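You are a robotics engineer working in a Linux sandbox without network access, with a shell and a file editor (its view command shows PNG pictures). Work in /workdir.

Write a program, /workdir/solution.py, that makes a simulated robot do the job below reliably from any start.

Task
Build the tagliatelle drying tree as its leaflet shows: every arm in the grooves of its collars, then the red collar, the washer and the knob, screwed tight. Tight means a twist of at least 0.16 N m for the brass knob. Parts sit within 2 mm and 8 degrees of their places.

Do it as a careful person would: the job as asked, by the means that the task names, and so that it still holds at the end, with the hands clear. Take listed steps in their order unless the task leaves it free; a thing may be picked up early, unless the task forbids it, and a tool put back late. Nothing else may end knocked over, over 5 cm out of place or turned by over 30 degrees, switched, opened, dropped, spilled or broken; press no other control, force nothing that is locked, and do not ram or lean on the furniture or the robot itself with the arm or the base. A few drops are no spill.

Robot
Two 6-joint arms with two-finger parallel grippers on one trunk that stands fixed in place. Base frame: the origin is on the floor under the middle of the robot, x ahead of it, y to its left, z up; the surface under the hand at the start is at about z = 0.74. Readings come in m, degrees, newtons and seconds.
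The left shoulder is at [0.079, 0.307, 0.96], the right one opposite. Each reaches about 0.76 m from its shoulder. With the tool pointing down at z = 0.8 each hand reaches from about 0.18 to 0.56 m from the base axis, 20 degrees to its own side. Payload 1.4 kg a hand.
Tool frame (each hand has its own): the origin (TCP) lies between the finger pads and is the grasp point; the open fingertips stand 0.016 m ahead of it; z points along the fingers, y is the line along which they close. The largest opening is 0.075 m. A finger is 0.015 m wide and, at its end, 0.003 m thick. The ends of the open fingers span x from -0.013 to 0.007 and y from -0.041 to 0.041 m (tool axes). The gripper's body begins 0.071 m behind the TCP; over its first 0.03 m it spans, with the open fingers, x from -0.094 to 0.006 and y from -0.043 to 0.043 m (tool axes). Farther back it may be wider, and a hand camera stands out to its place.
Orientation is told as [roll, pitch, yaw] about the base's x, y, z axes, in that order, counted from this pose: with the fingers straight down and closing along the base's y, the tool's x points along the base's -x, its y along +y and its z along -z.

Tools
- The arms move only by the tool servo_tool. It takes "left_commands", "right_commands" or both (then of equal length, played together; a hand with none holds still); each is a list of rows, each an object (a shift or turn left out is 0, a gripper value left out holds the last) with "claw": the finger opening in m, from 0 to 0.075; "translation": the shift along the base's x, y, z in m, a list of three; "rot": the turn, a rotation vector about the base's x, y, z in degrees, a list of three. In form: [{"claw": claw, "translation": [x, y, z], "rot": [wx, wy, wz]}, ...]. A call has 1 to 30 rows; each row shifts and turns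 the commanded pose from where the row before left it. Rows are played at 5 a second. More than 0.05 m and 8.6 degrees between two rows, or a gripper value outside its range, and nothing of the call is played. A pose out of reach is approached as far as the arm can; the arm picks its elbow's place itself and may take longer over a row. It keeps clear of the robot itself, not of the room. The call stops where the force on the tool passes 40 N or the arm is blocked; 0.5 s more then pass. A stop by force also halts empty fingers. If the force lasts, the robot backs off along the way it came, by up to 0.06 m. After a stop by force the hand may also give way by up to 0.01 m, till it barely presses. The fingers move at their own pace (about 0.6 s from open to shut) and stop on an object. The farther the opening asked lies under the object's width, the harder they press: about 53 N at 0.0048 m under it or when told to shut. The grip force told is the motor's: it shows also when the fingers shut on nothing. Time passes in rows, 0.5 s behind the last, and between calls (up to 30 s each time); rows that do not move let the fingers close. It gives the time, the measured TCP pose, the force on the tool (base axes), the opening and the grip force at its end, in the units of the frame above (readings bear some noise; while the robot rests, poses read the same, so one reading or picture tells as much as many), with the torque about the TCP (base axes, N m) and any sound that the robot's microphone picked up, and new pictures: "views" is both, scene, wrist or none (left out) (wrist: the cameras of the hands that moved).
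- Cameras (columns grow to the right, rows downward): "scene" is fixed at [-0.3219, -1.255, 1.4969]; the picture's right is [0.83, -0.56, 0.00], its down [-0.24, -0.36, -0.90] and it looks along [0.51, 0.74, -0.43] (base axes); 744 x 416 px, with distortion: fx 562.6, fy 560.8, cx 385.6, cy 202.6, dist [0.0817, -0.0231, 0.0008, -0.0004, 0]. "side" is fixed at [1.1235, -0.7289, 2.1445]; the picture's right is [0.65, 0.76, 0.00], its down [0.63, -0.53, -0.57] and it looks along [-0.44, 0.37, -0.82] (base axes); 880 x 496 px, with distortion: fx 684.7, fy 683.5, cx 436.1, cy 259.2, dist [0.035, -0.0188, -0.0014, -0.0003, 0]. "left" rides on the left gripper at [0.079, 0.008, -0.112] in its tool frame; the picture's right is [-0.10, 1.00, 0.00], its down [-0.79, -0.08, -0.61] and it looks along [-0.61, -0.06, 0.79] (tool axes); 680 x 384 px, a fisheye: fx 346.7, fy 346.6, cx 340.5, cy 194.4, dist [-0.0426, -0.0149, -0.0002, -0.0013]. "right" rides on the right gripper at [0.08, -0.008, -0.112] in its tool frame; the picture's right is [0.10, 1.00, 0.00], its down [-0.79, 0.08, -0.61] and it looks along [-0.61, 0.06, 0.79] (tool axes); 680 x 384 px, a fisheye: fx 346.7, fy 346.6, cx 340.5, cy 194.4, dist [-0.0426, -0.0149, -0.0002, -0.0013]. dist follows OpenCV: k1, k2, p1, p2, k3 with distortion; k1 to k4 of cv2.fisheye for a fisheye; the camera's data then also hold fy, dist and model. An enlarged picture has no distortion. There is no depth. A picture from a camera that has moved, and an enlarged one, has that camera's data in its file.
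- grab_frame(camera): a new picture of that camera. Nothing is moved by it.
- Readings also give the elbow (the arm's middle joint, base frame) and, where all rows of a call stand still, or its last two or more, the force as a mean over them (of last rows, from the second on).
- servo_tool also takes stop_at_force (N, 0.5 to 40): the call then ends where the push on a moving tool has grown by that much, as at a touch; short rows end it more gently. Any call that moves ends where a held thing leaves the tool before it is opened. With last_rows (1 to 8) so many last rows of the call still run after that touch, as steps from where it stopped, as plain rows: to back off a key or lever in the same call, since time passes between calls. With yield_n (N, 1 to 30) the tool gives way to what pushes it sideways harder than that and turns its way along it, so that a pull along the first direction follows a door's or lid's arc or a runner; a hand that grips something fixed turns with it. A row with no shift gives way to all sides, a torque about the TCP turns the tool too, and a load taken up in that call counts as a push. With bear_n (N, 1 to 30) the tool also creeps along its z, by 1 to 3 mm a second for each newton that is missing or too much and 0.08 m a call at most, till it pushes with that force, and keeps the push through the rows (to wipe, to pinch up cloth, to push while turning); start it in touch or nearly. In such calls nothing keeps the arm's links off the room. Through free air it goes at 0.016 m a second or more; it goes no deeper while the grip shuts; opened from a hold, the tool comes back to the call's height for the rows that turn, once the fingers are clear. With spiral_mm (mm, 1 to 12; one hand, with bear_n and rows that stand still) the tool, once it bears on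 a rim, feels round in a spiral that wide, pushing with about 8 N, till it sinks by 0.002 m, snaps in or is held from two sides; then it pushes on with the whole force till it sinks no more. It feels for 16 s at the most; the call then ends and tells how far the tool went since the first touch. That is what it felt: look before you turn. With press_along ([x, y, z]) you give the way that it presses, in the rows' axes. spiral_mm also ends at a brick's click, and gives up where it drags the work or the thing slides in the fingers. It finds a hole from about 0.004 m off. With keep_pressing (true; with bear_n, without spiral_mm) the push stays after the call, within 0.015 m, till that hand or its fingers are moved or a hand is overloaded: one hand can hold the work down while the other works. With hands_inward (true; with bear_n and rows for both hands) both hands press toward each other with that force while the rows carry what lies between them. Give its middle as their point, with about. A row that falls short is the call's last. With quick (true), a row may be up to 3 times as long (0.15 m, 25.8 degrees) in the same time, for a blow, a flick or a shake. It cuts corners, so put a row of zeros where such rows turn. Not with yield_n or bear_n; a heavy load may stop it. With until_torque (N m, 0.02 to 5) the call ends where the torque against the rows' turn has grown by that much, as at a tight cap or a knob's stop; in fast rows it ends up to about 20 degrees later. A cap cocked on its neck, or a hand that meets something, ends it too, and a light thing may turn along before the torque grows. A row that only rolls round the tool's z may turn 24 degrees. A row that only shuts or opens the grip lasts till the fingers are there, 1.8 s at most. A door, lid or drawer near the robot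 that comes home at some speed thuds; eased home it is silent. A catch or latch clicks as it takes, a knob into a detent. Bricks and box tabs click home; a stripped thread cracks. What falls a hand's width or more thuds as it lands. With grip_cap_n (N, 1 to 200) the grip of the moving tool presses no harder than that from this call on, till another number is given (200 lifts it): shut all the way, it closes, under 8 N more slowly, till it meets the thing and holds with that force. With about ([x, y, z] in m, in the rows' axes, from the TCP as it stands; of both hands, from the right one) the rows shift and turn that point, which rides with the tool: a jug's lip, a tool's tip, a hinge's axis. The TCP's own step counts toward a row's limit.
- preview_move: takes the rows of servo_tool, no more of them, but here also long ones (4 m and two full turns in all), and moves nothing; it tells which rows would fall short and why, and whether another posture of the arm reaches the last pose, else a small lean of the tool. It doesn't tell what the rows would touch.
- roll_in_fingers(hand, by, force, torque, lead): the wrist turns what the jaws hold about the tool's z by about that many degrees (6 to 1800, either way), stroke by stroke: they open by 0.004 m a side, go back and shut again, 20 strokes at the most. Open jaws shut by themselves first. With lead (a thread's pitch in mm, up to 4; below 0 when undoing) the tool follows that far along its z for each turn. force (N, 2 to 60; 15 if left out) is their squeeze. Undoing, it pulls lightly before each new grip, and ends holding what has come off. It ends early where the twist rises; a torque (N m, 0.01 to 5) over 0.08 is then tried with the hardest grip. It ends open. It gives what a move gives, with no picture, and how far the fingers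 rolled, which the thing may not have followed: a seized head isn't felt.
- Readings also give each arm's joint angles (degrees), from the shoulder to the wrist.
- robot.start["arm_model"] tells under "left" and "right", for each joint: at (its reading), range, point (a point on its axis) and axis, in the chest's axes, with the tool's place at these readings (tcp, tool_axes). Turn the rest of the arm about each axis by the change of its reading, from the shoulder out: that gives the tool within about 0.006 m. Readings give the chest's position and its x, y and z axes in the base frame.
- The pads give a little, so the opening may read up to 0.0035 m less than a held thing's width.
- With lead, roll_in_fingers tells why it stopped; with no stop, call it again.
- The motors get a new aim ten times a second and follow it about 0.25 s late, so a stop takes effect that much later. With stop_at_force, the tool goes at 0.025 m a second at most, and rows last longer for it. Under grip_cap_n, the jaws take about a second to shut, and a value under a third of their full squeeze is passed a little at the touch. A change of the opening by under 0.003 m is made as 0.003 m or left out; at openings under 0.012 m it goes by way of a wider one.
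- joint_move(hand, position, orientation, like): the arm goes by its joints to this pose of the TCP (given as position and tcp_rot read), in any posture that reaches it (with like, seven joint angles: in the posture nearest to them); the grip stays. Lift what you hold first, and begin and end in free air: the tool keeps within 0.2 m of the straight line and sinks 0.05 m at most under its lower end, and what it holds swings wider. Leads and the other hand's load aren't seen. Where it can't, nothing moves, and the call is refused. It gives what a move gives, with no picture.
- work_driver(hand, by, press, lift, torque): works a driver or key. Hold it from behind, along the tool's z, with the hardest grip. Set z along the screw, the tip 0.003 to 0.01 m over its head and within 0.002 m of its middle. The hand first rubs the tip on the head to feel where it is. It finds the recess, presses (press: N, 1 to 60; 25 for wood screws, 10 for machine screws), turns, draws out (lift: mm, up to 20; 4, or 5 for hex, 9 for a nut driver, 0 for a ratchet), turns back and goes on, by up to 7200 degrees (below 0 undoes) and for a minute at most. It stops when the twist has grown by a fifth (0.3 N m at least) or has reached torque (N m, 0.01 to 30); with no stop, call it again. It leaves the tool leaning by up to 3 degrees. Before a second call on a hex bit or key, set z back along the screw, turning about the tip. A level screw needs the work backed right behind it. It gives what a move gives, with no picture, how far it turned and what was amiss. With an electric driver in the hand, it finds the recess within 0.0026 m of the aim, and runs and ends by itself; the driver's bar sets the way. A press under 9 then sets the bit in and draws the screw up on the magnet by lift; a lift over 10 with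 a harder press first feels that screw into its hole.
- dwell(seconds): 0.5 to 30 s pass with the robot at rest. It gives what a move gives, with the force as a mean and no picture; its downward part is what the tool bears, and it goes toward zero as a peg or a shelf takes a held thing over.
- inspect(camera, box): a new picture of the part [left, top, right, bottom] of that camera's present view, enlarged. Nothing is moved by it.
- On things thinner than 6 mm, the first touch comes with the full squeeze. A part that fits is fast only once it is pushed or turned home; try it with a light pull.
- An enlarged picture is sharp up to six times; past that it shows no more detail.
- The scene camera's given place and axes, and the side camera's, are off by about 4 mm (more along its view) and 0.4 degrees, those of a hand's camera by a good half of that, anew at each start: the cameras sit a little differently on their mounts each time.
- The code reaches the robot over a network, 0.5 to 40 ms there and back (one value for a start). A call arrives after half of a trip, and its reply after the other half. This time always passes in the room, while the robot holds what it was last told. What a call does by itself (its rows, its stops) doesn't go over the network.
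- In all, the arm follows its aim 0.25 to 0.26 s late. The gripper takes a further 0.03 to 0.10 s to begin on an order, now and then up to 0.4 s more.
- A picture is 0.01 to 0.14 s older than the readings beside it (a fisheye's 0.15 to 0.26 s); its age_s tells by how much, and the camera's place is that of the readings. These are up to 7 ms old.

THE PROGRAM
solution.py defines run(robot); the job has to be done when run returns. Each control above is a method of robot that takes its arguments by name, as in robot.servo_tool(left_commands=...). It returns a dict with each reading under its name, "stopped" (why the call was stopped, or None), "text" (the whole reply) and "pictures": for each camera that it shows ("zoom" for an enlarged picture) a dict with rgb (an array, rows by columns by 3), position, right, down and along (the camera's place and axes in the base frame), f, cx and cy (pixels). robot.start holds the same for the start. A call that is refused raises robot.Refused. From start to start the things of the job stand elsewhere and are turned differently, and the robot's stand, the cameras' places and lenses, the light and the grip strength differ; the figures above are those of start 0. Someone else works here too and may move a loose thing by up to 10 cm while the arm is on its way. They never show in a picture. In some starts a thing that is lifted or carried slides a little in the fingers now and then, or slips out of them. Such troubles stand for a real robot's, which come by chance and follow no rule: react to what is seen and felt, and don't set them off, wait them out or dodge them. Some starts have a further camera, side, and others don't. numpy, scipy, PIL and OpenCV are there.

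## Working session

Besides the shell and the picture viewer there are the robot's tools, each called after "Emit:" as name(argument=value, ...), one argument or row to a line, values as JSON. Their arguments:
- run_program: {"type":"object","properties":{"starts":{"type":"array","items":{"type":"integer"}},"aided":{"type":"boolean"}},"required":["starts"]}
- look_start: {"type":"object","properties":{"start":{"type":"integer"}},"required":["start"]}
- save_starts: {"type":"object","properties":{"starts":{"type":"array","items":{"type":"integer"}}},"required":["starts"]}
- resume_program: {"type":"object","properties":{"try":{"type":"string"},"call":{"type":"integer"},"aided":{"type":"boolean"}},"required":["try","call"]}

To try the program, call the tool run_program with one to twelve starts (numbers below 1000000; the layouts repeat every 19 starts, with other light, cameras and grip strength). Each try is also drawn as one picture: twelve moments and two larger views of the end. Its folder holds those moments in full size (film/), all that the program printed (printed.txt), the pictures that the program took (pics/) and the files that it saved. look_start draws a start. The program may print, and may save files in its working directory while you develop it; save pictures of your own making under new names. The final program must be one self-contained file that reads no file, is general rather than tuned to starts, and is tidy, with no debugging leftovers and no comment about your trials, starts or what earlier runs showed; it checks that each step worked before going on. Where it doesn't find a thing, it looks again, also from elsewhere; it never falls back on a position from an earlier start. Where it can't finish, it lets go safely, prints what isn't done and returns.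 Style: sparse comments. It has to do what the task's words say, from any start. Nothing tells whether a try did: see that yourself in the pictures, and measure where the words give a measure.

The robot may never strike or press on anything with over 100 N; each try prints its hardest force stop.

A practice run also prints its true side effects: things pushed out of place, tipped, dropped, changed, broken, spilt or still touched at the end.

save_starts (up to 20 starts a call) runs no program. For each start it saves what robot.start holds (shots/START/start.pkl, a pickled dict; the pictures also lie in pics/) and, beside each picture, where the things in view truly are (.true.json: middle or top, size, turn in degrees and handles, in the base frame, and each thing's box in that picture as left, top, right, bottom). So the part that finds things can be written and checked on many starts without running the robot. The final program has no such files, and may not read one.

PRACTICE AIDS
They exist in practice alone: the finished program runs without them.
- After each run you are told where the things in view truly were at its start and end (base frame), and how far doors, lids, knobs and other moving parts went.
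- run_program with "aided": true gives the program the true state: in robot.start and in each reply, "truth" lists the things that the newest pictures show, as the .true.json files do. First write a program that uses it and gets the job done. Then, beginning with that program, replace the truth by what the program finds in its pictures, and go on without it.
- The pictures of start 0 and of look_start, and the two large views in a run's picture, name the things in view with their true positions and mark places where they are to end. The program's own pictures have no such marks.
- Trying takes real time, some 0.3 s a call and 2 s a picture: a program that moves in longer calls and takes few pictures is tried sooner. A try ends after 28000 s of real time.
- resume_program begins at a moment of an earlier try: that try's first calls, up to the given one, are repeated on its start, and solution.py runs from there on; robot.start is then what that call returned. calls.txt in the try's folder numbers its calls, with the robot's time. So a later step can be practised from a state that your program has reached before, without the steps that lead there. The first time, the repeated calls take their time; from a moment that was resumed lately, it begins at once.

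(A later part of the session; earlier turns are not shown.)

View /tmp/m.jpg

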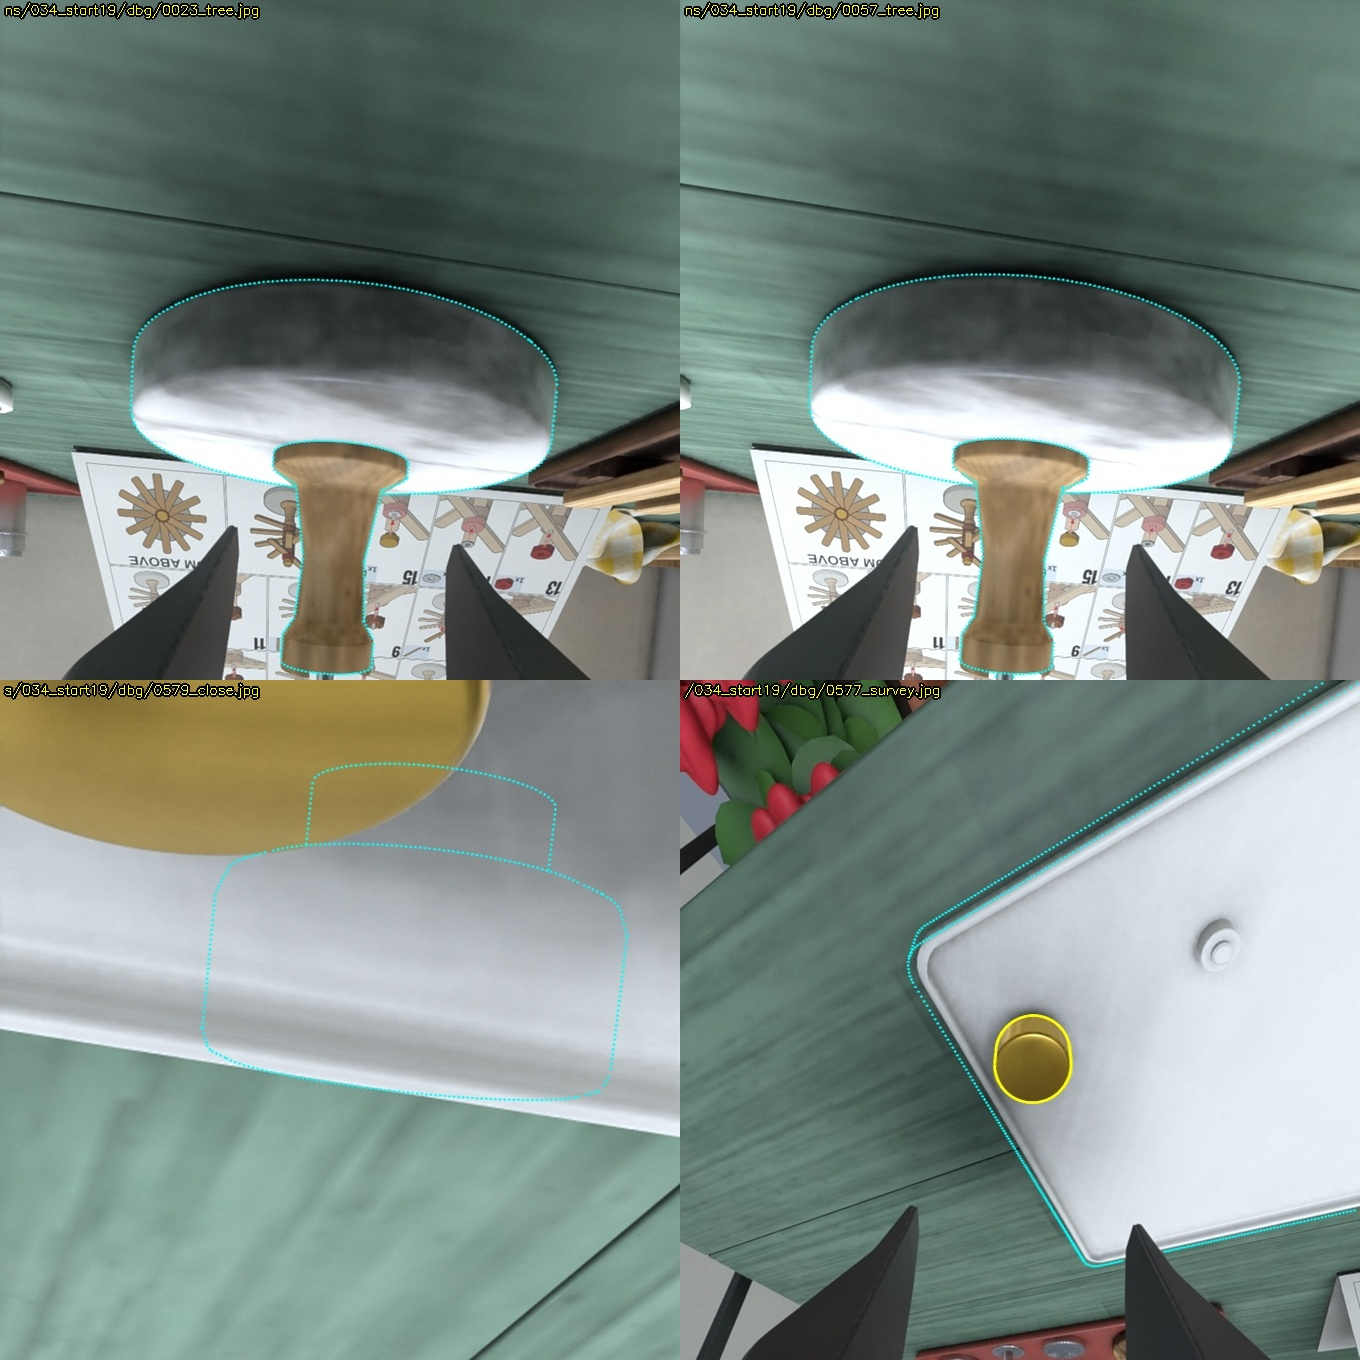

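```bash
cd /workdir; for d in runs/034_start*; do echo "== $d"; grep -E "brace" $d/log.txt | cut -c1-200; grep -E " top " $d/log.txt | head -14 | sed -e 's/.*yaw/yaw/' -e 's/\[.*\] | TRUE//' | cut -c1-80 | paste -sd'|' | sed 's/|/\n   /g' | tail -5;  grep -E "stroke" $d/log.txt | tail -4 | cut -c1-330; done
```

```text
== runs/034_start19
716 1514s brace 1.9573434979696933 [  4.36 113.69 220.  ] -78.78726390537497 42.0
   yaw 68.0 off 0.0  grooved above -1 off ideal -1 tilt 0
   yaw -81.7 off 0.4  drying above -1 off ideal 0 tilt 0
   yaw -81.8 off 0.2  grooved above -1 off ideal -1 tilt 0
   yaw -52.7 off -0.6  drying above -1 off ideal -1 tilt 0
   yaw -50.8 off 1.3  red above -1 off ideal -1 tilt 0
837 1667s stroke [0.09 0.12 0.12 0.1  0.14 0.12 0.12 0.13 0.14 0.11 0.16 0.13 0.13] 0.04 [ 0.58 -0.56 -0.56 -0.12 -0.36  0.88] ((0.999, 7.0), ([0.458, -0.121], 158.0), -55.0)
854 1688s stroke [0.11 0.12 0.15 0.13 0.12 0.11 0.12 0.14 0.11 0.13 0.13 0.13 0.12] -0.01 [ 0.2  -0.25  1.38  0.05 -0.48  0.73] ((0.999, -44.0), ([0.458, -0.121], 158.0), -57.0)
871 1709s stroke [0.15 0.15 0.15 0.16 0.18 0.14 0.12 0.14 0.16 0.16 0.16 0.13 0.16] 0.03 [ 0.93 -0.39  0.62 -0.22 -0.5   0.93] ((0.999, -96.0), ([0.458, -0.121], 158.0), -58.0)
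879 1720s stroke [0.17 0.23 0.35 0.41] 0.28 [-0.35  0.44  1.18  0.17 -0.99  1.57] ((0.999, -110.0), ([0.458, -0.121], 158.0), -58.0)
== runs/034_start20
639 1320s brace 2.687587743365971 [-27.49 110.22 220.  ] -77.65846663876529 42.0
   yaw 83.5 off -0.1  grooved above -1 off ideal 1 tilt 0
   yaw -66.6 off -0.2  drying above -1 off ideal 0 tilt 0
   yaw -66.4 off 0.0  grooved above -1 off ideal 1 tilt 0
   yaw -36.5 off -0.1  drying above -1 off ideal 0 tilt 0
   yaw -35.5 off 0.9  red above -1 off ideal 1 tilt 0
713 1413s stroke [0.08 0.1  0.13 0.13 0.1  0.15 0.08 0.1  0.12 0.1  0.1  0.14 0.12 0.15] 0.04 [-0.18  0.76  0.9  -0.02  0.62  0.72] ((0.999, -106.0), ([0.473, -0.089], 173.0), -37.0)
731 1435s stroke [0.09 0.11 0.12 0.09 0.12 0.13 0.1  0.13 0.12 0.13 0.14 0.09 0.15 0.15] 0.03 [-0.59  0.31  1.68 -0.    0.44  0.65] ((0.999, -164.0), ([0.473, -0.089], 173.0), -37.0)
749 1457s stroke [0.09 0.11 0.13 0.09 0.08 0.13 0.11 0.13 0.12 0.09 0.18 0.14 0.17 0.13] 0.01 [-0.54  0.42  2.28 -0.22  0.17  0.95] ((0.999, 140.0), ([0.473, -0.089], 173.0), -39.0)
764 1476s stroke [0.11 0.15 0.14 0.1  0.12 0.14 0.12 0.16 0.2  0.31 0.46] 0.32 [-1.03  0.09  1.19 -0.26  0.36  1.77] ((0.999, 97.0), ([0.473, -0.089], 173.0), -43.0)
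== runs/034_start22
648 1389s brace 1.3841123877721695 [ 65.86  93.98 244.  ] -76.06198279539362 51.99999999999999
   yaw 37.1 off -0.5  drying above -1 off ideal 0 tilt 0
   yaw 37.4 off -0.2  grooved above -1 off ideal 0 tilt 0
   yaw 89.2 off 21.7  drying above 2 off ideal 21 tilt 0
   yaw 67.6 off 0.0  drying above -1 off ideal 0 tilt 0
   yaw 67.9 off 0.3  red above -1 off ideal 0 tilt 0
716 1478s stroke [0.12 0.11 0.13 0.12 0.09 0.11 0.14 0.15 0.11 0.11 0.13 0.09 0.12 0.14 0.16 0.13 0.1  0.14] 0.01 [ 2.24 -1.33 -1.14 -0.29 -0.18  0.11] ((0.999, -174.0), ([0.449, -0.125], 97.0), -108.0)
738 1506s stroke [0.09 0.11 0.14 0.15 0.16 0.13 0.12 0.09 0.16 0.12 0.12 0.09 0.12 0.11 0.12 0.08 0.14 0.08] -0.05 [ 1.7  -1.64  1.49  0.05 -0.53  0.29] ((0.999, 115.0), ([0.449, -0.125], 97.0), -108.0)
760 1533s stroke [0.12 0.15 0.12 0.11 0.14 0.15 0.14 0.17 0.15 0.18 0.17 0.09 0.14 0.15 0.18 0.23 0.3  0.36] 0.23 [ 1.99 -1.58 -0.14 -0.34 -0.3   1.09] ((0.999, 44.0), ([0.449, -0.125], 97.0), -114.0)
766 1542s stroke [0.44 0.59] 0.48 [-0.1   2.86  2.41  1.02 -0.69  1.31] ((0.999, 37.0), ([0.449, -0.125], 97.0), -114.0)
== runs/034_start23
620 1315s brace 2.9105534811876037 [-45.32 104.35 220.  ] -70.00459840914017 42.0
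   yaw -56.0 off 0.4  drying above -1 off ideal 0 tilt 0
   yaw -56.5 off -0.1  grooved above -1 off ideal 1 tilt 0
   yaw -26.9 off -0.5  drying above -1 off ideal 0 tilt 0
   yaw -28.3 off -1.9  red above -1 off ideal -1 tilt 0
   yaw 29.3 off 0.0  wide above -1 off ideal -59 tilt 0
693 1408s stroke [0.08 0.14 0.11 0.09 0.11 0.08 0.08 0.08 0.09 0.09 0.12 0.07 0.13 0.08] -0.03 [ 0.64  0.56  0.21 -0.14 -0.38  0.08] ((0.999, 18.0), ([0.498, -0.012], -177.0), 152.0)
711 1430s stroke [0.09 0.1  0.1  0.1  0.11 0.1  0.1  0.11 0.1  0.1  0.11 0.1  0.12 0.12] 0.01 [ 0.74  0.63 -0.27  0.11 -0.06 -0.42] ((0.999, -40.0), ([0.498, -0.012], -177.0), 152.0)
729 1453s stroke [0.1  0.14 0.1  0.1  0.09 0.1  0.1  0.14 0.09 0.11 0.09 0.15 0.11 0.08] -0.03 [ 1.19  0.72 -0.39  0.21 -0.34  0.18] ((0.999, -99.0), ([0.498, -0.012], -177.0), 150.0)
741 1468s stroke [0.12 0.12 0.14 0.18 0.09 0.13 0.12 0.52] 0.39 [ 0.28  1.36  1.51  0.79 -1.04  0.67] ((0.999, -131.0), ([0.498, -0.012], -177.0), 148.0)
== runs/034_start25
678 1385s brace 1.2731654384984914 [ 80.71  80.98 244.  ] -61.440068586730426 42.00000000000001
   yaw 25.9 off -0.8  grooved above -1 off ideal 0 tilt 0
   yaw 81.1 off 24.4  drying above 2 off ideal 24 tilt 0
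   yaw 55.8 off -0.9  drying above -1 off ideal 1 tilt 0
   yaw 56.6 off -0.1  red above -1 off ideal 1 tilt 0
   yaw 23.1 off -0.0  wide above -1 off ideal 18 tilt 0
746 1472s stroke [0.14 0.11 0.14 0.12 0.14 0.1  0.14 0.12 0.12 0.13 0.12 0.15 0.11 0.11 0.11 0.13 0.12 0.12] 0.0 [ 0.91  0.58  1.05  0.16 -0.5   0.18] ((0.999, -179.0), ([0.472, 0.016], -94.0), 62.0)
768 1500s stroke [0.14 0.09 0.14 0.13 0.18 0.15 0.1  0.14 0.14 0.08 0.13 0.14 0.1  0.12 0.1  0.1  0.17 0.12] 0.0 [ 1.03  0.41  0.75  0.07 -0.81  0.44] ((0.999, 111.0), ([0.472, 0.016], -94.0), 62.0)
790 1526s stroke [0.15 0.12 0.15 0.11 0.11 0.19 0.11 0.12 0.14 0.1  0.17 0.13 0.11 0.15 0.15 0.15 0.21 0.31] 0.19 [ 1.2   0.79  0.75  0.04 -0.39  0.62] ((0.999, 38.0), ([0.472, 0.016], -94.0), 55.0)
797 1536s stroke [0.29 0.35 0.48] 0.34 [-0.03  2.19  1.6   0.47 -0.81  1.5 ] ((0.999, 30.0), ([0.472, 0.016], -94.0), 54.0)
== runs/034_start33
624 1310s brace 1.6304330218139529 [ 86.53  75.38 244.  ] -61.75562636620307 51.99999999999999
   yaw 24.3 off 0.6  grooved above -1 off ideal 1 tilt 0
   yaw 28.9 off -24.8  drying above 2 off ideal -24 tilt 0
   yaw 53.6 off -0.1  drying above -1 off ideal 1 tilt 0
   yaw 53.7 off 0.1  red above -1 off ideal 1 tilt 0
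   yaw 26.2 off -0.0  wide above -1 off ideal 22 tilt 0
695 1401s stroke [0.11 0.1  0.1  0.12 0.09 0.12 0.12 0.1  0.1  0.11 0.15 0.12 0.14 0.13 0.12 0.15 0.14 0.14 0.13] -0.01 [ 0.89  0.27 -0.03 -0.14 -0.28 -0.12] ((0.999, -58.0), ([0.481, 0.014], -97.0), -121.0)
718 1430s stroke [0.1  0.08 0.16 0.1  0.09 0.1  0.11 0.1  0.09 0.1  0.1  0.12 0.11 0.1  0.13 0.13 0.13 0.15 0.13] -0.01 [ 1.34  0.29  0.71 -0.04 -0.54  0.05] ((0.999, -135.0), ([0.481, 0.014], -97.0), -121.0)
741 1458s stroke [0.15 0.1  0.11 0.14 0.07 0.1  0.11 0.09 0.11 0.08 0.07 0.13 0.16 0.13 0.14 0.15 0.17 0.13 0.23] 0.1 [ 1.11  0.25  0.66 -0.31 -0.47  0.51] ((0.999, 151.0), ([0.481, 0.014], -97.0), -128.0)
749 1470s stroke [0.18 0.25 0.35 0.41] 0.3 [-0.17  2.49  3.56  0.19 -0.63  1.62] ((0.999, 139.0), ([0.481, 0.014], -97.0), -128.0)
```

```bash
cd /workdir; cat w/t17.py; python3 w/t17.py 034_start25 672 700 2>&1 | cut -c1-200; python3 w/t17.py 034_start25 780 805 2>&1 | cut -c1-200
```

```text
import pickle,sys
run,a,b=sys.argv[1],int(sys.argv[2]),int(sys.argv[3])
for n,name,kw,r in pickle.load(open(f'runs/{run}/log.pkl','rb')):
    if a<=n<=b and name=='servo_tool':
        t=r.get('truth') or []
        g=lambda s:[(x['yaw'],x['tilt'],x['foot_top_z'][0]) for x in t if s in x['name'] and x['foot_top_z'][1]>.93]
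        side='right' if 'right_commands' in kw else 'left'
        print(n,side[0],len(kw[side+'_commands']),r[side+'_position'],r[side+'_tcp_rot'],r[side+'_opening'],r[side+'_force'],'red',g('red'),'arms',[y[:2] for y in sorted(g('drying arm'),key=lambda y:y[2])],'foot',g('marble'))
673 r 1 [0.4738, 0.0214, 1.0341] [-8.4, -53.4, 102.3] 0.0326 [-11.6, -2.6, -0.4] red [(56.0, 0, 0.982)] arms [(-5.0, 0), (27.0, 0), (-124.0, 0)] foot [(-94.0, 0, 0.74)]
674 r 18 [0.4677, 0.024, 1.0352] [1.8, -54.0, -17.9] 0.0326 [-4.2, -9.7, -0.4] red [(56.0, 0, 0.982)] arms [(-5.0, 0), (27.0, 0), (-124.0, 0)] foot [(-94.0, 0, 0.74)]
675 r 2 [0.4683, 0.0233, 1.0358] [1.7, -54.0, -18.0] 0.0326 [-6.5, -9.7, -3.2] red [(56.0, 0, 0.982)] arms [(-5.0, 0), (27.0, 0), (-124.0, 0)] foot [(-94.0, 0, 0.74)]
676 r 1 [0.4698, 0.0244, 1.0411] [3.1, -54.3, -19.1] 0.0596 [-5.4, -6.9, -4.5] red [(56.0, 0, 0.982)] arms [(-5.0, 0), (27.0, 0), (-124.0, 0)] foot [(-94.0, 0, 0.74)]
677 r 19 [0.4737, 0.021, 1.0308] [-8.0, -53.2, 101.6] 0.0596 [-11.8, -4.0, -4.9] red [(56.0, 0, 0.982)] arms [(-5.0, 0), (27.0, 0), (-124.0, 0)] foot [(-94.0, 0, 0.74)]
679 l 22 [0.5639, 0.0924, 1.0394] [5.1, -46.5, -67.2] 0.0 [3.0, 0.6, 3.9] red [(56.0, 0, 0.982)] arms [(-5.0, 0), (27.0, 0), (-124.0, 0)] foot [(-94.0, 0, 0.74)]
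680 l 10 [0.5568, 0.0927, 0.9901] [3.0, -45.6, -66.0] 0.0 [9.2, -2.4, 3.2] red [(62.0, 0, 0.982)] arms [(-4.0, 0), (28.0, 0), (-118.0, 0)] foot [(-94.0, 0, 0.74)]
681 l 3 [0.5548, 0.0942, 0.9861] [2.3, -45.2, -65.4] 0.0 [10.3, -2.8, 2.3] red [(62.0, 0, 0.982)] arms [(-4.0, 0), (28.0, 0), (-118.0, 0)] foot [(-94.0, 0, 0.74)]
682 l 3 [0.5547, 0.0927, 0.9897] [2.6, -45.5, -65.9] 0.0 [-0.7, -0.6, -4.1] red [(62.0, 0, 0.982)] arms [(-4.0, 0), (28.0, 0), (-118.0, 0)] foot [(-94.0, 0, 0.74)]
683 r 5 [0.4731, 0.0257, 1.0335] [-7.2, -53.9, 93.3] 0.0596 [9.9, 2.6, 3.5] red [(62.0, 0, 0.982)] arms [(-4.0, 0), (28.0, 0), (-118.0, 0)] foot [(-94.0, 0, 0.74)]
684 r 1 [0.4722, 0.0255, 1.0318] [-6.7, -53.7, 92.5] 0.0328 [7.7, 2.4, 1.7] red [(62.0, 0, 0.982)] arms [(-4.0, 0), (28.0, 0), (-118.0, 0)] foot [(-94.0, 0, 0.74)]
685 r 3 [0.4731, 0.0242, 1.0326] [-7.4, -54.2, 89.6] 0.0328 [10.5, 3.5, 2.3] red [(62.0, 0, 0.982)] arms [(-4.0, 0), (28.0, 0), (-118.0, 0)] foot [(-94.0, 0, 0.74)]
686 r 3 [0.4724, 0.0251, 1.0331] [-7.3, -54.4, 85.8] 0.0326 [4.6, 1.4, 0.7] red [(62.0, 0, 0.982)] arms [(-4.0, 0), (28.0, 0), (-118.0, 0)] foot [(-94.0, 0, 0.74)]
687 r 3 [0.4724, 0.0252, 1.0337] [-6.9, -54.4, 81.2] 0.0326 [7.4, 1.8, 1.9] red [(62.0, 0, 0.982)] arms [(-4.0, 0), (28.0, 0), (-118.0, 0)] foot [(-94.0, 0, 0.74)]
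688 r 3 [0.4724, 0.0251, 1.0341] [-6.7, -54.6, 77.1] 0.0326 [5.6, 2.3, -0.1] red [(62.0, 0, 0.982)] arms [(-4.0, 0), (28.0, 0), (-118.0, 0)] foot [(-94.0, 0, 0.74)]
689 r 3 [0.4724, 0.0247, 1.0346] [-6.4, -54.9, 72.9] 0.0326 [8.5, 4.7, 2.7] red [(62.0, 0, 0.982)] arms [(-4.0, 0), (28.0, 0), (-118.0, 0)] foot [(-94.0, 0, 0.74)]
690 r 3 [0.4724, 0.0245, 1.035] [-6.0, -55.0, 68.3] 0.0326 [9.2, 4.4, 2.4] red [(62.0, 0, 0.982)] arms [(-4.0, 0), (28.0, 0), (-118.0, 0)] foot [(-94.0, 0, 0.74)]
691 r 3 [0.4722, 0.0248, 1.0354] [-5.5, -55.2, 63.9] 0.0325 [8.3, 3.0, 2.3] red [(62.0, 0, 0.982)] arms [(-4.0, 0), (28.0, 0), (-118.0, 0)] foot [(-94.0, 0, 0.74)]
692 r 3 [0.4722, 0.0244, 1.0356] [-5.1, -55.5, 59.8] 0.0325 [7.4, 3.7, 1.7] red [(62.0, 0, 0.982)] arms [(-4.0, 0), (28.0, 0), (-118.0, 0)] foot [(-94.0, 0, 0.74)]
693 r 3 [0.4721, 0.0244, 1.0359] [-4.6, -55.5, 55.0] 0.0325 [8.4, 4.9, 2.4] red [(62.0, 0, 0.982)] arms [(-4.0, 0), (28.0, 0), (-118.0, 0)] foot [(-94.0, 0, 0.74)]
694 r 3 [0.472, 0.0239, 1.036] [-4.2, -55.5, 50.7] 0.0325 [8.3, 4.6, 1.4] red [(62.0, 0, 0.982)] arms [(-4.0, 0), (28.0, 0), (-118.0, 0)] foot [(-94.0, 0, 0.74)]
695 r 3 [0.4718, 0.0238, 1.0362] [-3.6, -55.7, 46.3] 0.0325 [7.2, 4.9, 1.3] red [(62.0, 0, 0.982)] arms [(-4.0, 0), (28.0, 0), (-118.0, 0)] foot [(-94.0, 0, 0.74)]
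696 r 3 [0.4715, 0.0237, 1.0362] [-3.1, -55.8, 41.6] 0.0325 [8.1, 4.4, 1.4] red [(62.0, 0, 0.982)] arms [(-4.0, 0), (28.0, 0), (-118.0, 0)] foot [(-94.0, 0, 0.74)]
697 r 3 [0.4711, 0.0237, 1.0362] [-2.6, -55.8, 37.5] 0.0325 [7.5, 4.7, -2.0] red [(62.0, 0, 0.982)] arms [(-4.0, 0), (28.0, 0), (-118.0, 0)] foot [(-94.0, 0, 0.74)]
698 r 3 [0.4707, 0.0234, 1.0362] [-2.1, -55.9, 33.2] 0.0325 [4.6, 3.5, -2.7] red [(62.0, 0, 0.982)] arms [(-4.0, 0), (28.0, 0), (-118.0, 0)] foot [(-94.0, 0, 0.74)]
699 r 3 [0.4696, 0.0225, 1.0359] [-1.5, -56.1, 28.4] 0.0325 [-2.4, -4.8, -1.3] red [(62.0, 0, 0.982)] arms [(-4.0, 0), (28.0, 0), (-118.0, 0)] foot [(-94.0, 0, 0.74)]
700 r 3 [0.4706, 0.0238, 1.0346] [-1.0, -55.9, 23.7] 0.0325 [-3.0, -6.5, -0.7] red [(62.0, 0, 0.982)] arms [(-4.0, 0), (28.0, 0), (-118.0, 0)] foot [(-94.0, 0, 0.74)]
780 r 3 [0.4702, 0.0218, 1.0358] [-4.7, -55.2, 59.3] 0.0329 [7.4, 3.4, 3.0] red [(60.0, 0, 0.982)] arms [(-5.0, 0), (27.0, 0), (-120.0, 0)] foot [(-94.0, 0, 0.74)]
781 r 3 [0.4699, 0.0218, 1.0361] [-4.3, -55.4, 54.6] 0.0329 [6.9, 3.8, 2.8] red [(60.0, 0, 0.982)] arms [(-5.0, 0), (27.0, 0), (-120.0, 0)] foot [(-94.0, 0, 0.74)]
782 r 3 [0.4697, 0.0218, 1.0363] [-3.8, -55.5, 50.0] 0.0329 [7.2, 3.9, 2.4] red [(59.0, 0, 0.982)] arms [(-5.0, 0), (27.0, 0), (-121.0, 0)] foot [(-94.0, 0, 0.74)]
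783 r 3 [0.4691, 0.0221, 1.0366] [-3.3, -55.6, 45.9] 0.0329 [6.7, 4.6, 3.2] red [(58.0, 0, 0.982)] arms [(-6.0, 0), (26.0, 0), (-121.0, 0)] foot [(-94.0, 0, 0.74)]
784 r 3 [0.4689, 0.0221, 1.0367] [-2.8, -55.7, 41.3] 0.0329 [7.9, 5.1, 2.9] red [(58.0, 0, 0.982)] arms [(-6.0, 0), (26.0, 0), (-121.0, 0)] foot [(-94.0, 0, 0.74)]
785 r 3 [0.4685, 0.0218, 1.0365] [-2.2, -55.7, 37.1] 0.0329 [5.7, 3.5, 0.1] red [(57.0, 0, 0.982)] arms [(-6.0, 0), (26.0, 0), (-122.0, 0)] foot [(-94.0, 0, 0.74)]
786 r 3 [0.4681, 0.0224, 1.0351] [-1.7, -55.7, 32.5] 0.0329 [-4.8, -7.1, -1.3] red [(57.0, 0, 0.982)] arms [(-6.0, 0), (25.0, 0), (-123.0, 0)] foot [(-94.0, 0, 0.74)]
787 r 3 [0.4679, 0.0225, 1.0351] [-1.2, -55.5, 28.2] 0.0329 [-4.4, -6.5, -1.2] red [(56.0, 0, 0.982)] arms [(-7.0, 0), (25.0, 0), (-123.0, 0)] foot [(-94.0, 0, 0.74)]
788 r 3 [0.4676, 0.0226, 1.0349] [-0.7, -55.7, 23.8] 0.0329 [-4.6, -7.4, -1.1] red [(55.0, 0, 0.982)] arms [(-7.0, 0), (24.0, 0), (-124.0, 0)] foot [(-94.0, 0, 0.74)]
789 r 3 [0.4673, 0.0227, 1.0348] [-0.2, -55.5, 19.6] 0.0329 [-4.0, -6.9, -0.3] red [(55.0, 0, 0.982)] arms [(-7.0, 0), (24.0, 0), (-124.0, 0)] foot [(-94.0, 0, 0.74)]
790 r 3 [0.4669, 0.023, 1.0343] [0.2, -55.3, 15.2] 0.0329 [-3.5, -6.6, -0.9] red [(55.0, 0, 0.982)] arms [(-7.0, 0), (24.0, 0), (-124.0, 0)] foot [(-94.0, 0, 0.74)]
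791 r 2 [0.4676, 0.0222, 1.0352] [0.2, -55.5, 15.3] 0.0329 [0.0, -0.5, -0.9] red [(55.0, 0, 0.982)] arms [(-7.0, 0), (24.0, 0), (-124.0, 0)] foot [(-94.0, 0, 0.74)]
792 r 1 [0.4677, 0.0222, 1.035] [0.3, -55.4, 15.2] 0.0599 [-2.9, -2.8, -2.8] red [(55.0, 0, 0.982)] arms [(-7.0, 0), (24.0, 0), (-124.0, 0)] foot [(-94.0, 0, 0.74)]
793 r 14 [0.473, 0.0188, 1.0295] [-7.8, -53.7, 93.5] 0.0599 [-8.7, -3.0, -3.9] red [(55.0, 0, 0.982)] arms [(-7.0, 0), (24.0, 0), (-124.0, 0)] foot [(-94.0, 0, 0.74)]
794 r 1 [0.4733, 0.0195, 1.0301] [-8.0, -53.8, 93.9] 0.0326 [-10.6, -3.3, -0.2] red [(55.0, 0, 0.982)] arms [(-7.0, 0), (24.0, 0), (-124.0, 0)] foot [(-94.0, 0, 0.74)]
795 r 3 [0.4717, 0.0223, 1.0323] [-8.0, -54.2, 90.8] 0.0325 [9.6, 2.9, 3.4] red [(55.0, 0, 0.982)] arms [(-7.0, 0), (24.0, 0), (-124.0, 0)] foot [(-94.0, 0, 0.74)]
796 r 3 [0.4714, 0.0223, 1.033] [-7.9, -54.4, 86.4] 0.0325 [8.7, 2.2, 2.2] red [(55.0, 0, 0.982)] arms [(-7.0, 0), (24.0, 0), (-124.0, 0)] foot [(-94.0, 0, 0.74)]
797 r 3 [0.4712, 0.0222, 1.0334] [-8.1, -54.8, 83.0] 0.0325 [5.5, 1.2, 1.9] red [(54.0, 0, 0.982)] arms [(-7.0, 0), (24.0, 0), (-124.0, 0)] foot [(-94.0, 0, 0.74)]
798 r 2 [0.4716, 0.0216, 1.0327] [-8.1, -54.8, 83.0] 0.0325 [-0.1, -0.8, 0.1] red [(54.0, 0, 0.982)] arms [(-7.0, 0), (24.0, 0), (-124.0, 0)] foot [(-94.0, 0, 0.74)]
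799 r 1 [0.4716, 0.0217, 1.0327] [-8.1, -54.8, 83.0] 0.0605 [-1.0, -0.1, 0.0] red [(54.0, 0, 0.982)] arms [(-7.0, 0), (24.0, 0), (-124.0, 0)] foot [(-94.0, 0, 0.74)]
800 r 5 [0.4724, 0.0189, 1.0294] [-7.5, -53.9, 93.3] 0.0605 [-10.4, -3.0, -4.1] red [(54.0, 0, 0.982)] arms [(-7.0, 0), (24.0, 0), (-124.0, 0)] foot [(-94.0, 0, 0.74)]
802 l 9 [0.5613, 0.0971, 1.0347] [3.7, -46.2, -66.5] 0.0 [-7.9, 1.5, -3.6] red [(54.0, 0, 0.982)] arms [(-7.0, 0), (24.0, 0), (-124.0, 0)] foot [(-94.0, 0, 0.74)]
803 r 6 [0.4708, -0.002, 1.0681] [-8.3, -53.7, 94.2] 0.0605 [-0.2, 1.1, -3.1] red [(54.0, 0, 0.982)] arms [(-7.0, 0), (24.0, 0), (-124.0, 0)] foot [(-94.0, 0, 0.74)]
804 l 1 [0.5614, 0.0972, 1.0347] [3.7, -46.2, -66.5] 0.0 [-8.2, 1.3, -3.3] red [(54.0, 0, 0.982)] arms [(-7.0, 0), (24.0, 0), (-124.0, 0)] foot [(-94.0, 0, 0.74)]
805 l 6 [0.5516, 0.1206, 1.0772] [4.3, -46.3, -67.1] 0.0 [-0.2, 0.0, 1.6] red [(54.0, 0, 0.982)] arms [(-7.0, 0), (24.0, 0), (-124.0, 0)] foot [(-94.0, 0, 0.74)]
```

```bash
cd /workdir; python3 w/t17.py 034_start20 634 660 2>&1 | cut -c1-200; python3 w/t17.py 034_start20 745 772 2>&1 | cut -c1-200
```

```text
634 r 1 [0.4723, -0.0921, 1.0281] [0.5, -53.8, 82.6] 0.0327 [-2.3, 0.8, 0.1] red [(-37.0, 0, 0.982)] arms [(-97.0, 0), (-66.0, 0), (-37.0, 0)] foot [(173.0, 0, 0.74)]
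635 r 18 [0.4711, -0.0841, 1.0272] [5.4, -52.0, -33.0] 0.0327 [-3.3, -6.1, -0.1] red [(-37.0, 0, 0.982)] arms [(-97.0, 0), (-66.0, 0), (-37.0, 0)] foot [(173.0, 0, 0.74)]
636 r 2 [0.4722, -0.086, 1.0281] [5.4, -52.0, -33.2] 0.0327 [-1.3, -1.6, 0.7] red [(-37.0, 0, 0.982)] arms [(-97.0, 0), (-66.0, 0), (-37.0, 0)] foot [(173.0, 0, 0.74)]
637 r 1 [0.4722, -0.0859, 1.028] [5.4, -52.0, -33.2] 0.0597 [-3.6, -3.4, -3.5] red [(-37.0, 0, 0.982)] arms [(-97.0, 0), (-66.0, 0), (-37.0, 0)] foot [(173.0, 0, 0.74)]
638 r 19 [0.4734, -0.0929, 1.0252] [0.5, -53.4, 82.0] 0.0597 [-7.4, -0.3, -2.6] red [(-37.0, 0, 0.982)] arms [(-97.0, 0), (-66.0, 0), (-37.0, 0)] foot [(173.0, 0, 0.74)]
640 l 17 [0.4577, 0.0381, 0.9935] [-2.5, -43.0, -77.5] 0.0 [-8.0, 3.5, -2.3] red [(-37.0, 0, 0.982)] arms [(-97.0, 0), (-66.0, 0), (-37.0, 0)] foot [(173.0, 0, 0.74)]
641 l 9 [0.4485, 0.0212, 0.9576] [-2.3, -43.2, -77.8] 0.0 [8.6, -2.8, 2.1] red [(-37.0, 0, 0.982)] arms [(-97.0, 0), (-66.0, 0), (-37.0, 0)] foot [(173.0, 0, 0.74)]
642 l 3 [0.4479, 0.0235, 0.9566] [-2.8, -43.0, -77.2] 0.0 [8.8, -3.3, 0.8] red [(-37.0, 0, 0.982)] arms [(-97.0, 0), (-66.0, 0), (-37.0, 0)] foot [(173.0, 0, 0.74)]
643 l 3 [0.4483, 0.0221, 0.9584] [-2.4, -43.2, -77.6] 0.0 [-0.2, 0.2, -3.3] red [(-37.0, 0, 0.982)] arms [(-97.0, 0), (-66.0, 0), (-37.0, 0)] foot [(173.0, 0, 0.74)]
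644 r 4 [0.4749, -0.0917, 1.0297] [-0.9, -53.9, 83.3] 0.0597 [7.6, 0.8, 3.5] red [(-37.0, 0, 0.982)] arms [(-97.0, 0), (-66.0, 0), (-37.0, 0)] foot [(173.0, 0, 0.74)]
645 r 1 [0.472, -0.0912, 1.028] [0.7, -53.9, 82.1] 0.0333 [4.9, -0.3, 1.7] red [(-37.0, 0, 0.982)] arms [(-97.0, 0), (-66.0, 0), (-37.0, 0)] foot [(173.0, 0, 0.74)]
646 r 3 [0.4708, -0.0895, 1.0284] [0.8, -54.0, 78.5] 0.0333 [10.2, -0.3, 2.3] red [(-37.0, 0, 0.982)] arms [(-97.0, 0), (-66.0, 0), (-37.0, 0)] foot [(173.0, 0, 0.74)]
647 r 3 [0.4707, -0.0893, 1.0287] [1.0, -53.7, 74.6] 0.0333 [7.5, 0.3, 2.8] red [(-37.0, 0, 0.982)] arms [(-97.0, 0), (-66.0, 0), (-37.0, 0)] foot [(173.0, 0, 0.74)]
648 r 3 [0.4706, -0.0893, 1.0289] [1.1, -53.8, 70.4] 0.0333 [7.9, 0.2, 2.2] red [(-37.0, 0, 0.982)] arms [(-97.0, 0), (-66.0, 0), (-37.0, 0)] foot [(173.0, 0, 0.74)]
649 r 3 [0.4704, -0.0891, 1.0292] [1.3, -54.0, 66.2] 0.0333 [7.6, -0.1, 1.9] red [(-37.0, 0, 0.982)] arms [(-97.0, 0), (-66.0, 0), (-37.0, 0)] foot [(173.0, 0, 0.74)]
650 r 3 [0.4703, -0.0891, 1.0294] [1.4, -54.4, 62.2] 0.0333 [8.3, -0.1, 2.2] red [(-37.0, 0, 0.982)] arms [(-97.0, 0), (-66.0, 0), (-37.0, 0)] foot [(173.0, 0, 0.74)]
651 r 3 [0.4702, -0.0888, 1.0297] [1.6, -54.1, 58.3] 0.0333 [8.1, 1.5, 2.3] red [(-37.0, 0, 0.982)] arms [(-97.0, 0), (-66.0, 0), (-37.0, 0)] foot [(173.0, 0, 0.74)]
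652 r 3 [0.4703, -0.0887, 1.0299] [1.8, -54.1, 54.3] 0.0333 [6.8, 1.3, 0.4] red [(-37.0, 0, 0.982)] arms [(-97.0, 0), (-66.0, 0), (-37.0, 0)] foot [(173.0, 0, 0.74)]
653 r 3 [0.4703, -0.0885, 1.0301] [2.0, -54.1, 49.8] 0.0333 [6.6, 1.6, 1.5] red [(-37.0, 0, 0.982)] arms [(-97.0, 0), (-66.0, 0), (-37.0, 0)] foot [(173.0, 0, 0.74)]
654 r 3 [0.4701, -0.088, 1.0303] [2.3, -54.1, 45.4] 0.0333 [7.1, 1.0, 2.4] red [(-37.0, 0, 0.982)] arms [(-97.0, 0), (-66.0, 0), (-37.0, 0)] foot [(173.0, 0, 0.74)]
655 r 3 [0.4702, -0.0879, 1.0304] [2.6, -54.0, 41.3] 0.0333 [6.8, 1.3, 0.9] red [(-37.0, 0, 0.982)] arms [(-97.0, 0), (-66.0, 0), (-37.0, 0)] foot [(173.0, 0, 0.74)]
656 r 3 [0.4702, -0.0877, 1.0305] [2.8, -53.8, 37.0] 0.0333 [7.5, 1.4, 2.6] red [(-37.0, 0, 0.982)] arms [(-97.0, 0), (-66.0, 0), (-37.0, 0)] foot [(173.0, 0, 0.74)]
657 r 3 [0.4702, -0.0875, 1.0305] [3.0, -53.9, 33.0] 0.0333 [5.4, 1.3, 0.3] red [(-37.0, 0, 0.982)] arms [(-97.0, 0), (-66.0, 0), (-37.0, 0)] foot [(173.0, 0, 0.74)]
658 r 3 [0.4703, -0.087, 1.0309] [3.3, -53.7, 28.3] 0.0333 [7.7, 2.8, 2.9] red [(-37.0, 0, 0.982)] arms [(-97.0, 0), (-66.0, 0), (-37.0, 0)] foot [(173.0, 0, 0.74)]
659 r 3 [0.4703, -0.0869, 1.0308] [3.6, -53.9, 24.3] 0.0333 [5.2, 1.2, 0.7] red [(-37.0, 0, 0.982)] arms [(-97.0, 0), (-66.0, 0), (-37.0, 0)] foot [(173.0, 0, 0.74)]
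660 r 2 [0.4701, -0.0871, 1.0301] [3.7, -53.9, 24.4] 0.0333 [-0.2, -0.9, 0.0] red [(-37.0, 0, 0.982)] arms [(-97.0, 0), (-66.0, 0), (-37.0, 0)] foot [(173.0, 0, 0.74)]
745 r 3 [0.4695, -0.0886, 1.0312] [2.4, -54.1, 41.2] 0.0327 [6.5, 1.6, 2.9] red [(-37.0, 0, 0.982)] arms [(-97.0, 0), (-66.0, 0), (-37.0, 0)] foot [(173.0, 0, 0.74)]
746 r 3 [0.4694, -0.0884, 1.0313] [2.7, -54.0, 37.1] 0.0327 [7.0, 1.7, 2.3] red [(-37.0, 0, 0.982)] arms [(-97.0, 0), (-67.0, 0), (-37.0, 0)] foot [(173.0, 0, 0.74)]
747 r 3 [0.4695, -0.0883, 1.0314] [2.9, -53.8, 33.1] 0.0327 [7.2, 1.9, 2.9] red [(-38.0, 0, 0.982)] arms [(-97.0, 0), (-67.0, 0), (-38.0, 0)] foot [(173.0, 0, 0.74)]
748 r 3 [0.4692, -0.0879, 1.0314] [3.2, -54.1, 28.7] 0.0327 [7.4, 2.1, 1.7] red [(-39.0, 0, 0.982)] arms [(-98.0, 0), (-68.0, 0), (-39.0, 0)] foot [(173.0, 0, 0.74)]
749 r 3 [0.4695, -0.0876, 1.0305] [3.5, -53.9, 24.6] 0.0327 [5.1, 0.7, 4.8] red [(-39.0, 0, 0.982)] arms [(-98.0, 0), (-68.0, 0), (-39.0, 0)] foot [(173.0, 0, 0.74)]
750 r 2 [0.4698, -0.0884, 1.0306] [3.5, -53.9, 24.6] 0.0327 [-0.2, 0.7, 1.6] red [(-39.0, 0, 0.982)] arms [(-98.0, 0), (-68.0, 0), (-39.0, 0)] foot [(173.0, 0, 0.74)]
751 r 1 [0.4698, -0.0884, 1.0307] [3.5, -53.9, 24.6] 0.0597 [0.8, 0.4, -1.1] red [(-39.0, 0, 0.982)] arms [(-98.0, 0), (-68.0, 0), (-39.0, 0)] foot [(173.0, 0, 0.74)]
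752 r 11 [0.4718, -0.094, 1.0253] [0.8, -53.5, 81.8] 0.0597 [-8.8, 0.8, -4.7] red [(-39.0, 0, 0.982)] arms [(-98.0, 0), (-68.0, 0), (-39.0, 0)] foot [(173.0, 0, 0.74)]
753 r 1 [0.4719, -0.0937, 1.0257] [0.5, -53.6, 82.3] 0.033 [-5.7, 0.8, 0.7] red [(-39.0, 0, 0.982)] arms [(-98.0, 0), (-68.0, 0), (-39.0, 0)] foot [(173.0, 0, 0.74)]
754 r 3 [0.4706, -0.0913, 1.0272] [0.6, -53.7, 78.8] 0.033 [8.8, 0.1, 2.7] red [(-40.0, 0, 0.982)] arms [(-98.0, 0), (-68.0, 0), (-40.0, 0)] foot [(173.0, 0, 0.74)]
755 r 3 [0.4705, -0.0912, 1.0275] [0.9, -53.5, 74.9] 0.033 [7.8, -0.2, 2.3] red [(-41.0, 0, 0.982)] arms [(-98.0, 0), (-69.0, 0), (-40.0, 0)] foot [(173.0, 0, 0.74)]
756 r 3 [0.4701, -0.0911, 1.0276] [1.0, -53.7, 70.4] 0.033 [7.6, -0.6, 2.0] red [(-41.0, 0, 0.982)] arms [(-99.0, 0), (-69.0, 0), (-41.0, 0)] foot [(173.0, 0, 0.74)]
757 r 3 [0.4698, -0.0909, 1.0279] [1.1, -54.0, 66.6] 0.033 [8.4, 0.3, 2.8] red [(-42.0, 0, 0.982)] arms [(-99.0, 0), (-70.0, 0), (-41.0, 0)] foot [(173.0, 0, 0.74)]
758 r 3 [0.4697, -0.0908, 1.0281] [1.4, -54.0, 62.1] 0.033 [8.3, 0.9, 1.5] red [(-42.0, 0, 0.982)] arms [(-99.0, 0), (-70.0, 0), (-42.0, 0)] foot [(173.0, 0, 0.74)]
759 r 3 [0.4696, -0.0904, 1.0284] [1.6, -53.9, 58.1] 0.033 [7.1, 0.5, 2.5] red [(-43.0, 0, 0.982)] arms [(-99.0, 0), (-70.0, 0), (-42.0, 0)] foot [(173.0, 0, 0.74)]
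760 r 3 [0.4694, -0.09, 1.0287] [1.8, -53.8, 53.9] 0.033 [7.7, 1.4, 1.6] red [(-43.0, 0, 0.982)] arms [(-99.0, 0), (-70.0, 0), (-42.0, 0)] foot [(173.0, 0, 0.74)]
761 r 3 [0.4693, -0.0899, 1.0289] [2.1, -53.8, 49.9] 0.033 [8.2, 0.8, 0.8] red [(-43.0, 0, 0.982)] arms [(-99.0, 0), (-70.0, 0), (-42.0, 0)] foot [(173.0, 0, 0.74)]
762 r 3 [0.4692, -0.0895, 1.0288] [2.3, -53.8, 45.8] 0.033 [8.1, 1.5, 0.8] red [(-43.0, 0, 0.982)] arms [(-99.0, 0), (-70.0, 0), (-42.0, 0)] foot [(173.0, 0, 0.74)]
763 r 3 [0.4691, -0.0893, 1.0289] [2.6, -53.6, 41.9] 0.033 [8.5, 0.8, 1.6] red [(-43.0, 0, 0.982)] arms [(-99.0, 0), (-70.0, 0), (-42.0, 0)] foot [(173.0, 0, 0.74)]
764 r 3 [0.4691, -0.089, 1.029] [2.7, -53.7, 38.1] 0.033 [6.7, 1.5, 1.3] red [(-43.0, 0, 0.982)] arms [(-99.0, 0), (-70.0, 0), (-42.0, 0)] foot [(173.0, 0, 0.74)]
765 r 2 [0.4697, -0.0905, 1.0287] [2.9, -53.7, 37.9] 0.033 [-1.9, 0.6, 0.2] red [(-43.0, 0, 0.982)] arms [(-99.0, 0), (-70.0, 0), (-42.0, 0)] foot [(173.0, 0, 0.74)]
766 r 1 [0.4698, -0.0907, 1.0287] [2.9, -53.7, 37.9] 0.06 [-2.6, 0.7, -2.0] red [(-43.0, 0, 0.982)] arms [(-99.0, 0), (-70.0, 0), (-42.0, 0)] foot [(173.0, 0, 0.74)]
767 r 10 [0.4722, -0.0941, 1.0261] [0.0, -53.7, 82.4] 0.06 [-8.5, -0.1, -3.7] red [(-43.0, 0, 0.982)] arms [(-99.0, 0), (-70.0, 0), (-42.0, 0)] foot [(173.0, 0, 0.74)]
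769 l 9 [0.4596, 0.0398, 0.9945] [-2.0, -43.4, -77.7] 0.0 [-0.3, -0.8, -3.5] red [(-43.0, 0, 0.982)] arms [(-99.0, 0), (-70.0, 0), (-42.0, 0)] foot [(173.0, 0, 0.74)]
770 r 6 [0.4694, -0.1146, 1.0623] [0.0, -53.7, 82.6] 0.06 [-10.1, 0.7, -4.9] red [(-43.0, 0, 0.982)] arms [(-99.0, 0), (-70.0, 0), (-42.0, 0)] foot [(173.0, 0, 0.74)]
771 l 1 [0.4598, 0.0399, 0.995] [-1.9, -43.5, -77.7] 0.0 [0.1, -1.1, -4.0] red [(-43.0, 0, 0.982)] arms [(-99.0, 0), (-70.0, 0), (-42.0, 0)] foot [(173.0, 0, 0.74)]
772 l 6 [0.4561, 0.0647, 1.0353] [-1.9, -43.5, -77.6] 0.0 [1.9, -2.4, -2.2] red [(-43.0, 0, 0.982)] arms [(-99.0, 0), (-70.0, 0), (-42.0, 0)] foot [(173.0, 0, 0.74)]
```

```bash
cd /workdir; ls runs | wc -l; grep -l -E "" runs/*/log.txt | wc -l; grep -h -E "\[stop|SETBACK|\[ " runs/0[23]*/log.txt | grep -E "\[stop|SETBACK|sound|hear" | sed -E 's/^[0-9]+ [0-9]+s +//; s/\[[-0-9. ]+\]//g; s/row [0-9]+/row N/; s/[0-9]+ N/X N/' | cut -c1-140 | sort | uniq -c | sort -rn | head -40
```

```text
66
31
     26 SETBACK no washer was found
     16 SETBACK the right hand cannot reach 
     14 SETBACK the tree is not where it was
     14 SETBACK no red collar was found
     12 SETBACK the right hand fell short: out of reach
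      7 [stop stopped in row N (right hand): the torque grew by the amount asked; the commanded pose is now the measured one ]
      5 SETBACK the arm did not go onto the rod
      3 [stop stopped in row N (right hand): the held thing left the tool; the commanded pose is now the measured one ]
      2 [stop stopped in row N (left hand): the held thing left the tool; the commanded pose is now the measured one ]
      2 SETBACK the right hand fell short: stopped in row N (right hand): the held thing left the tool; the commanded pose is now the measured one
      2 SETBACK the left hand fell short: stopped in row N (left hand): the held thing left the tool; the commanded pose is now the measured one
      1 [stop stopped in row N (right hand): the force on the tool passed its limit at X N (the readings are from after the stop); the commanded pos
      1 SETBACK the right hand fell short: stopped in row N (right hand): the force on the tool passed its limit at X N (the readings are from after
      1 SETBACK the red collar was not gripped
      1 SETBACK the left hand fell short: out of reach
      1 SETBACK the knob is not where it was
```

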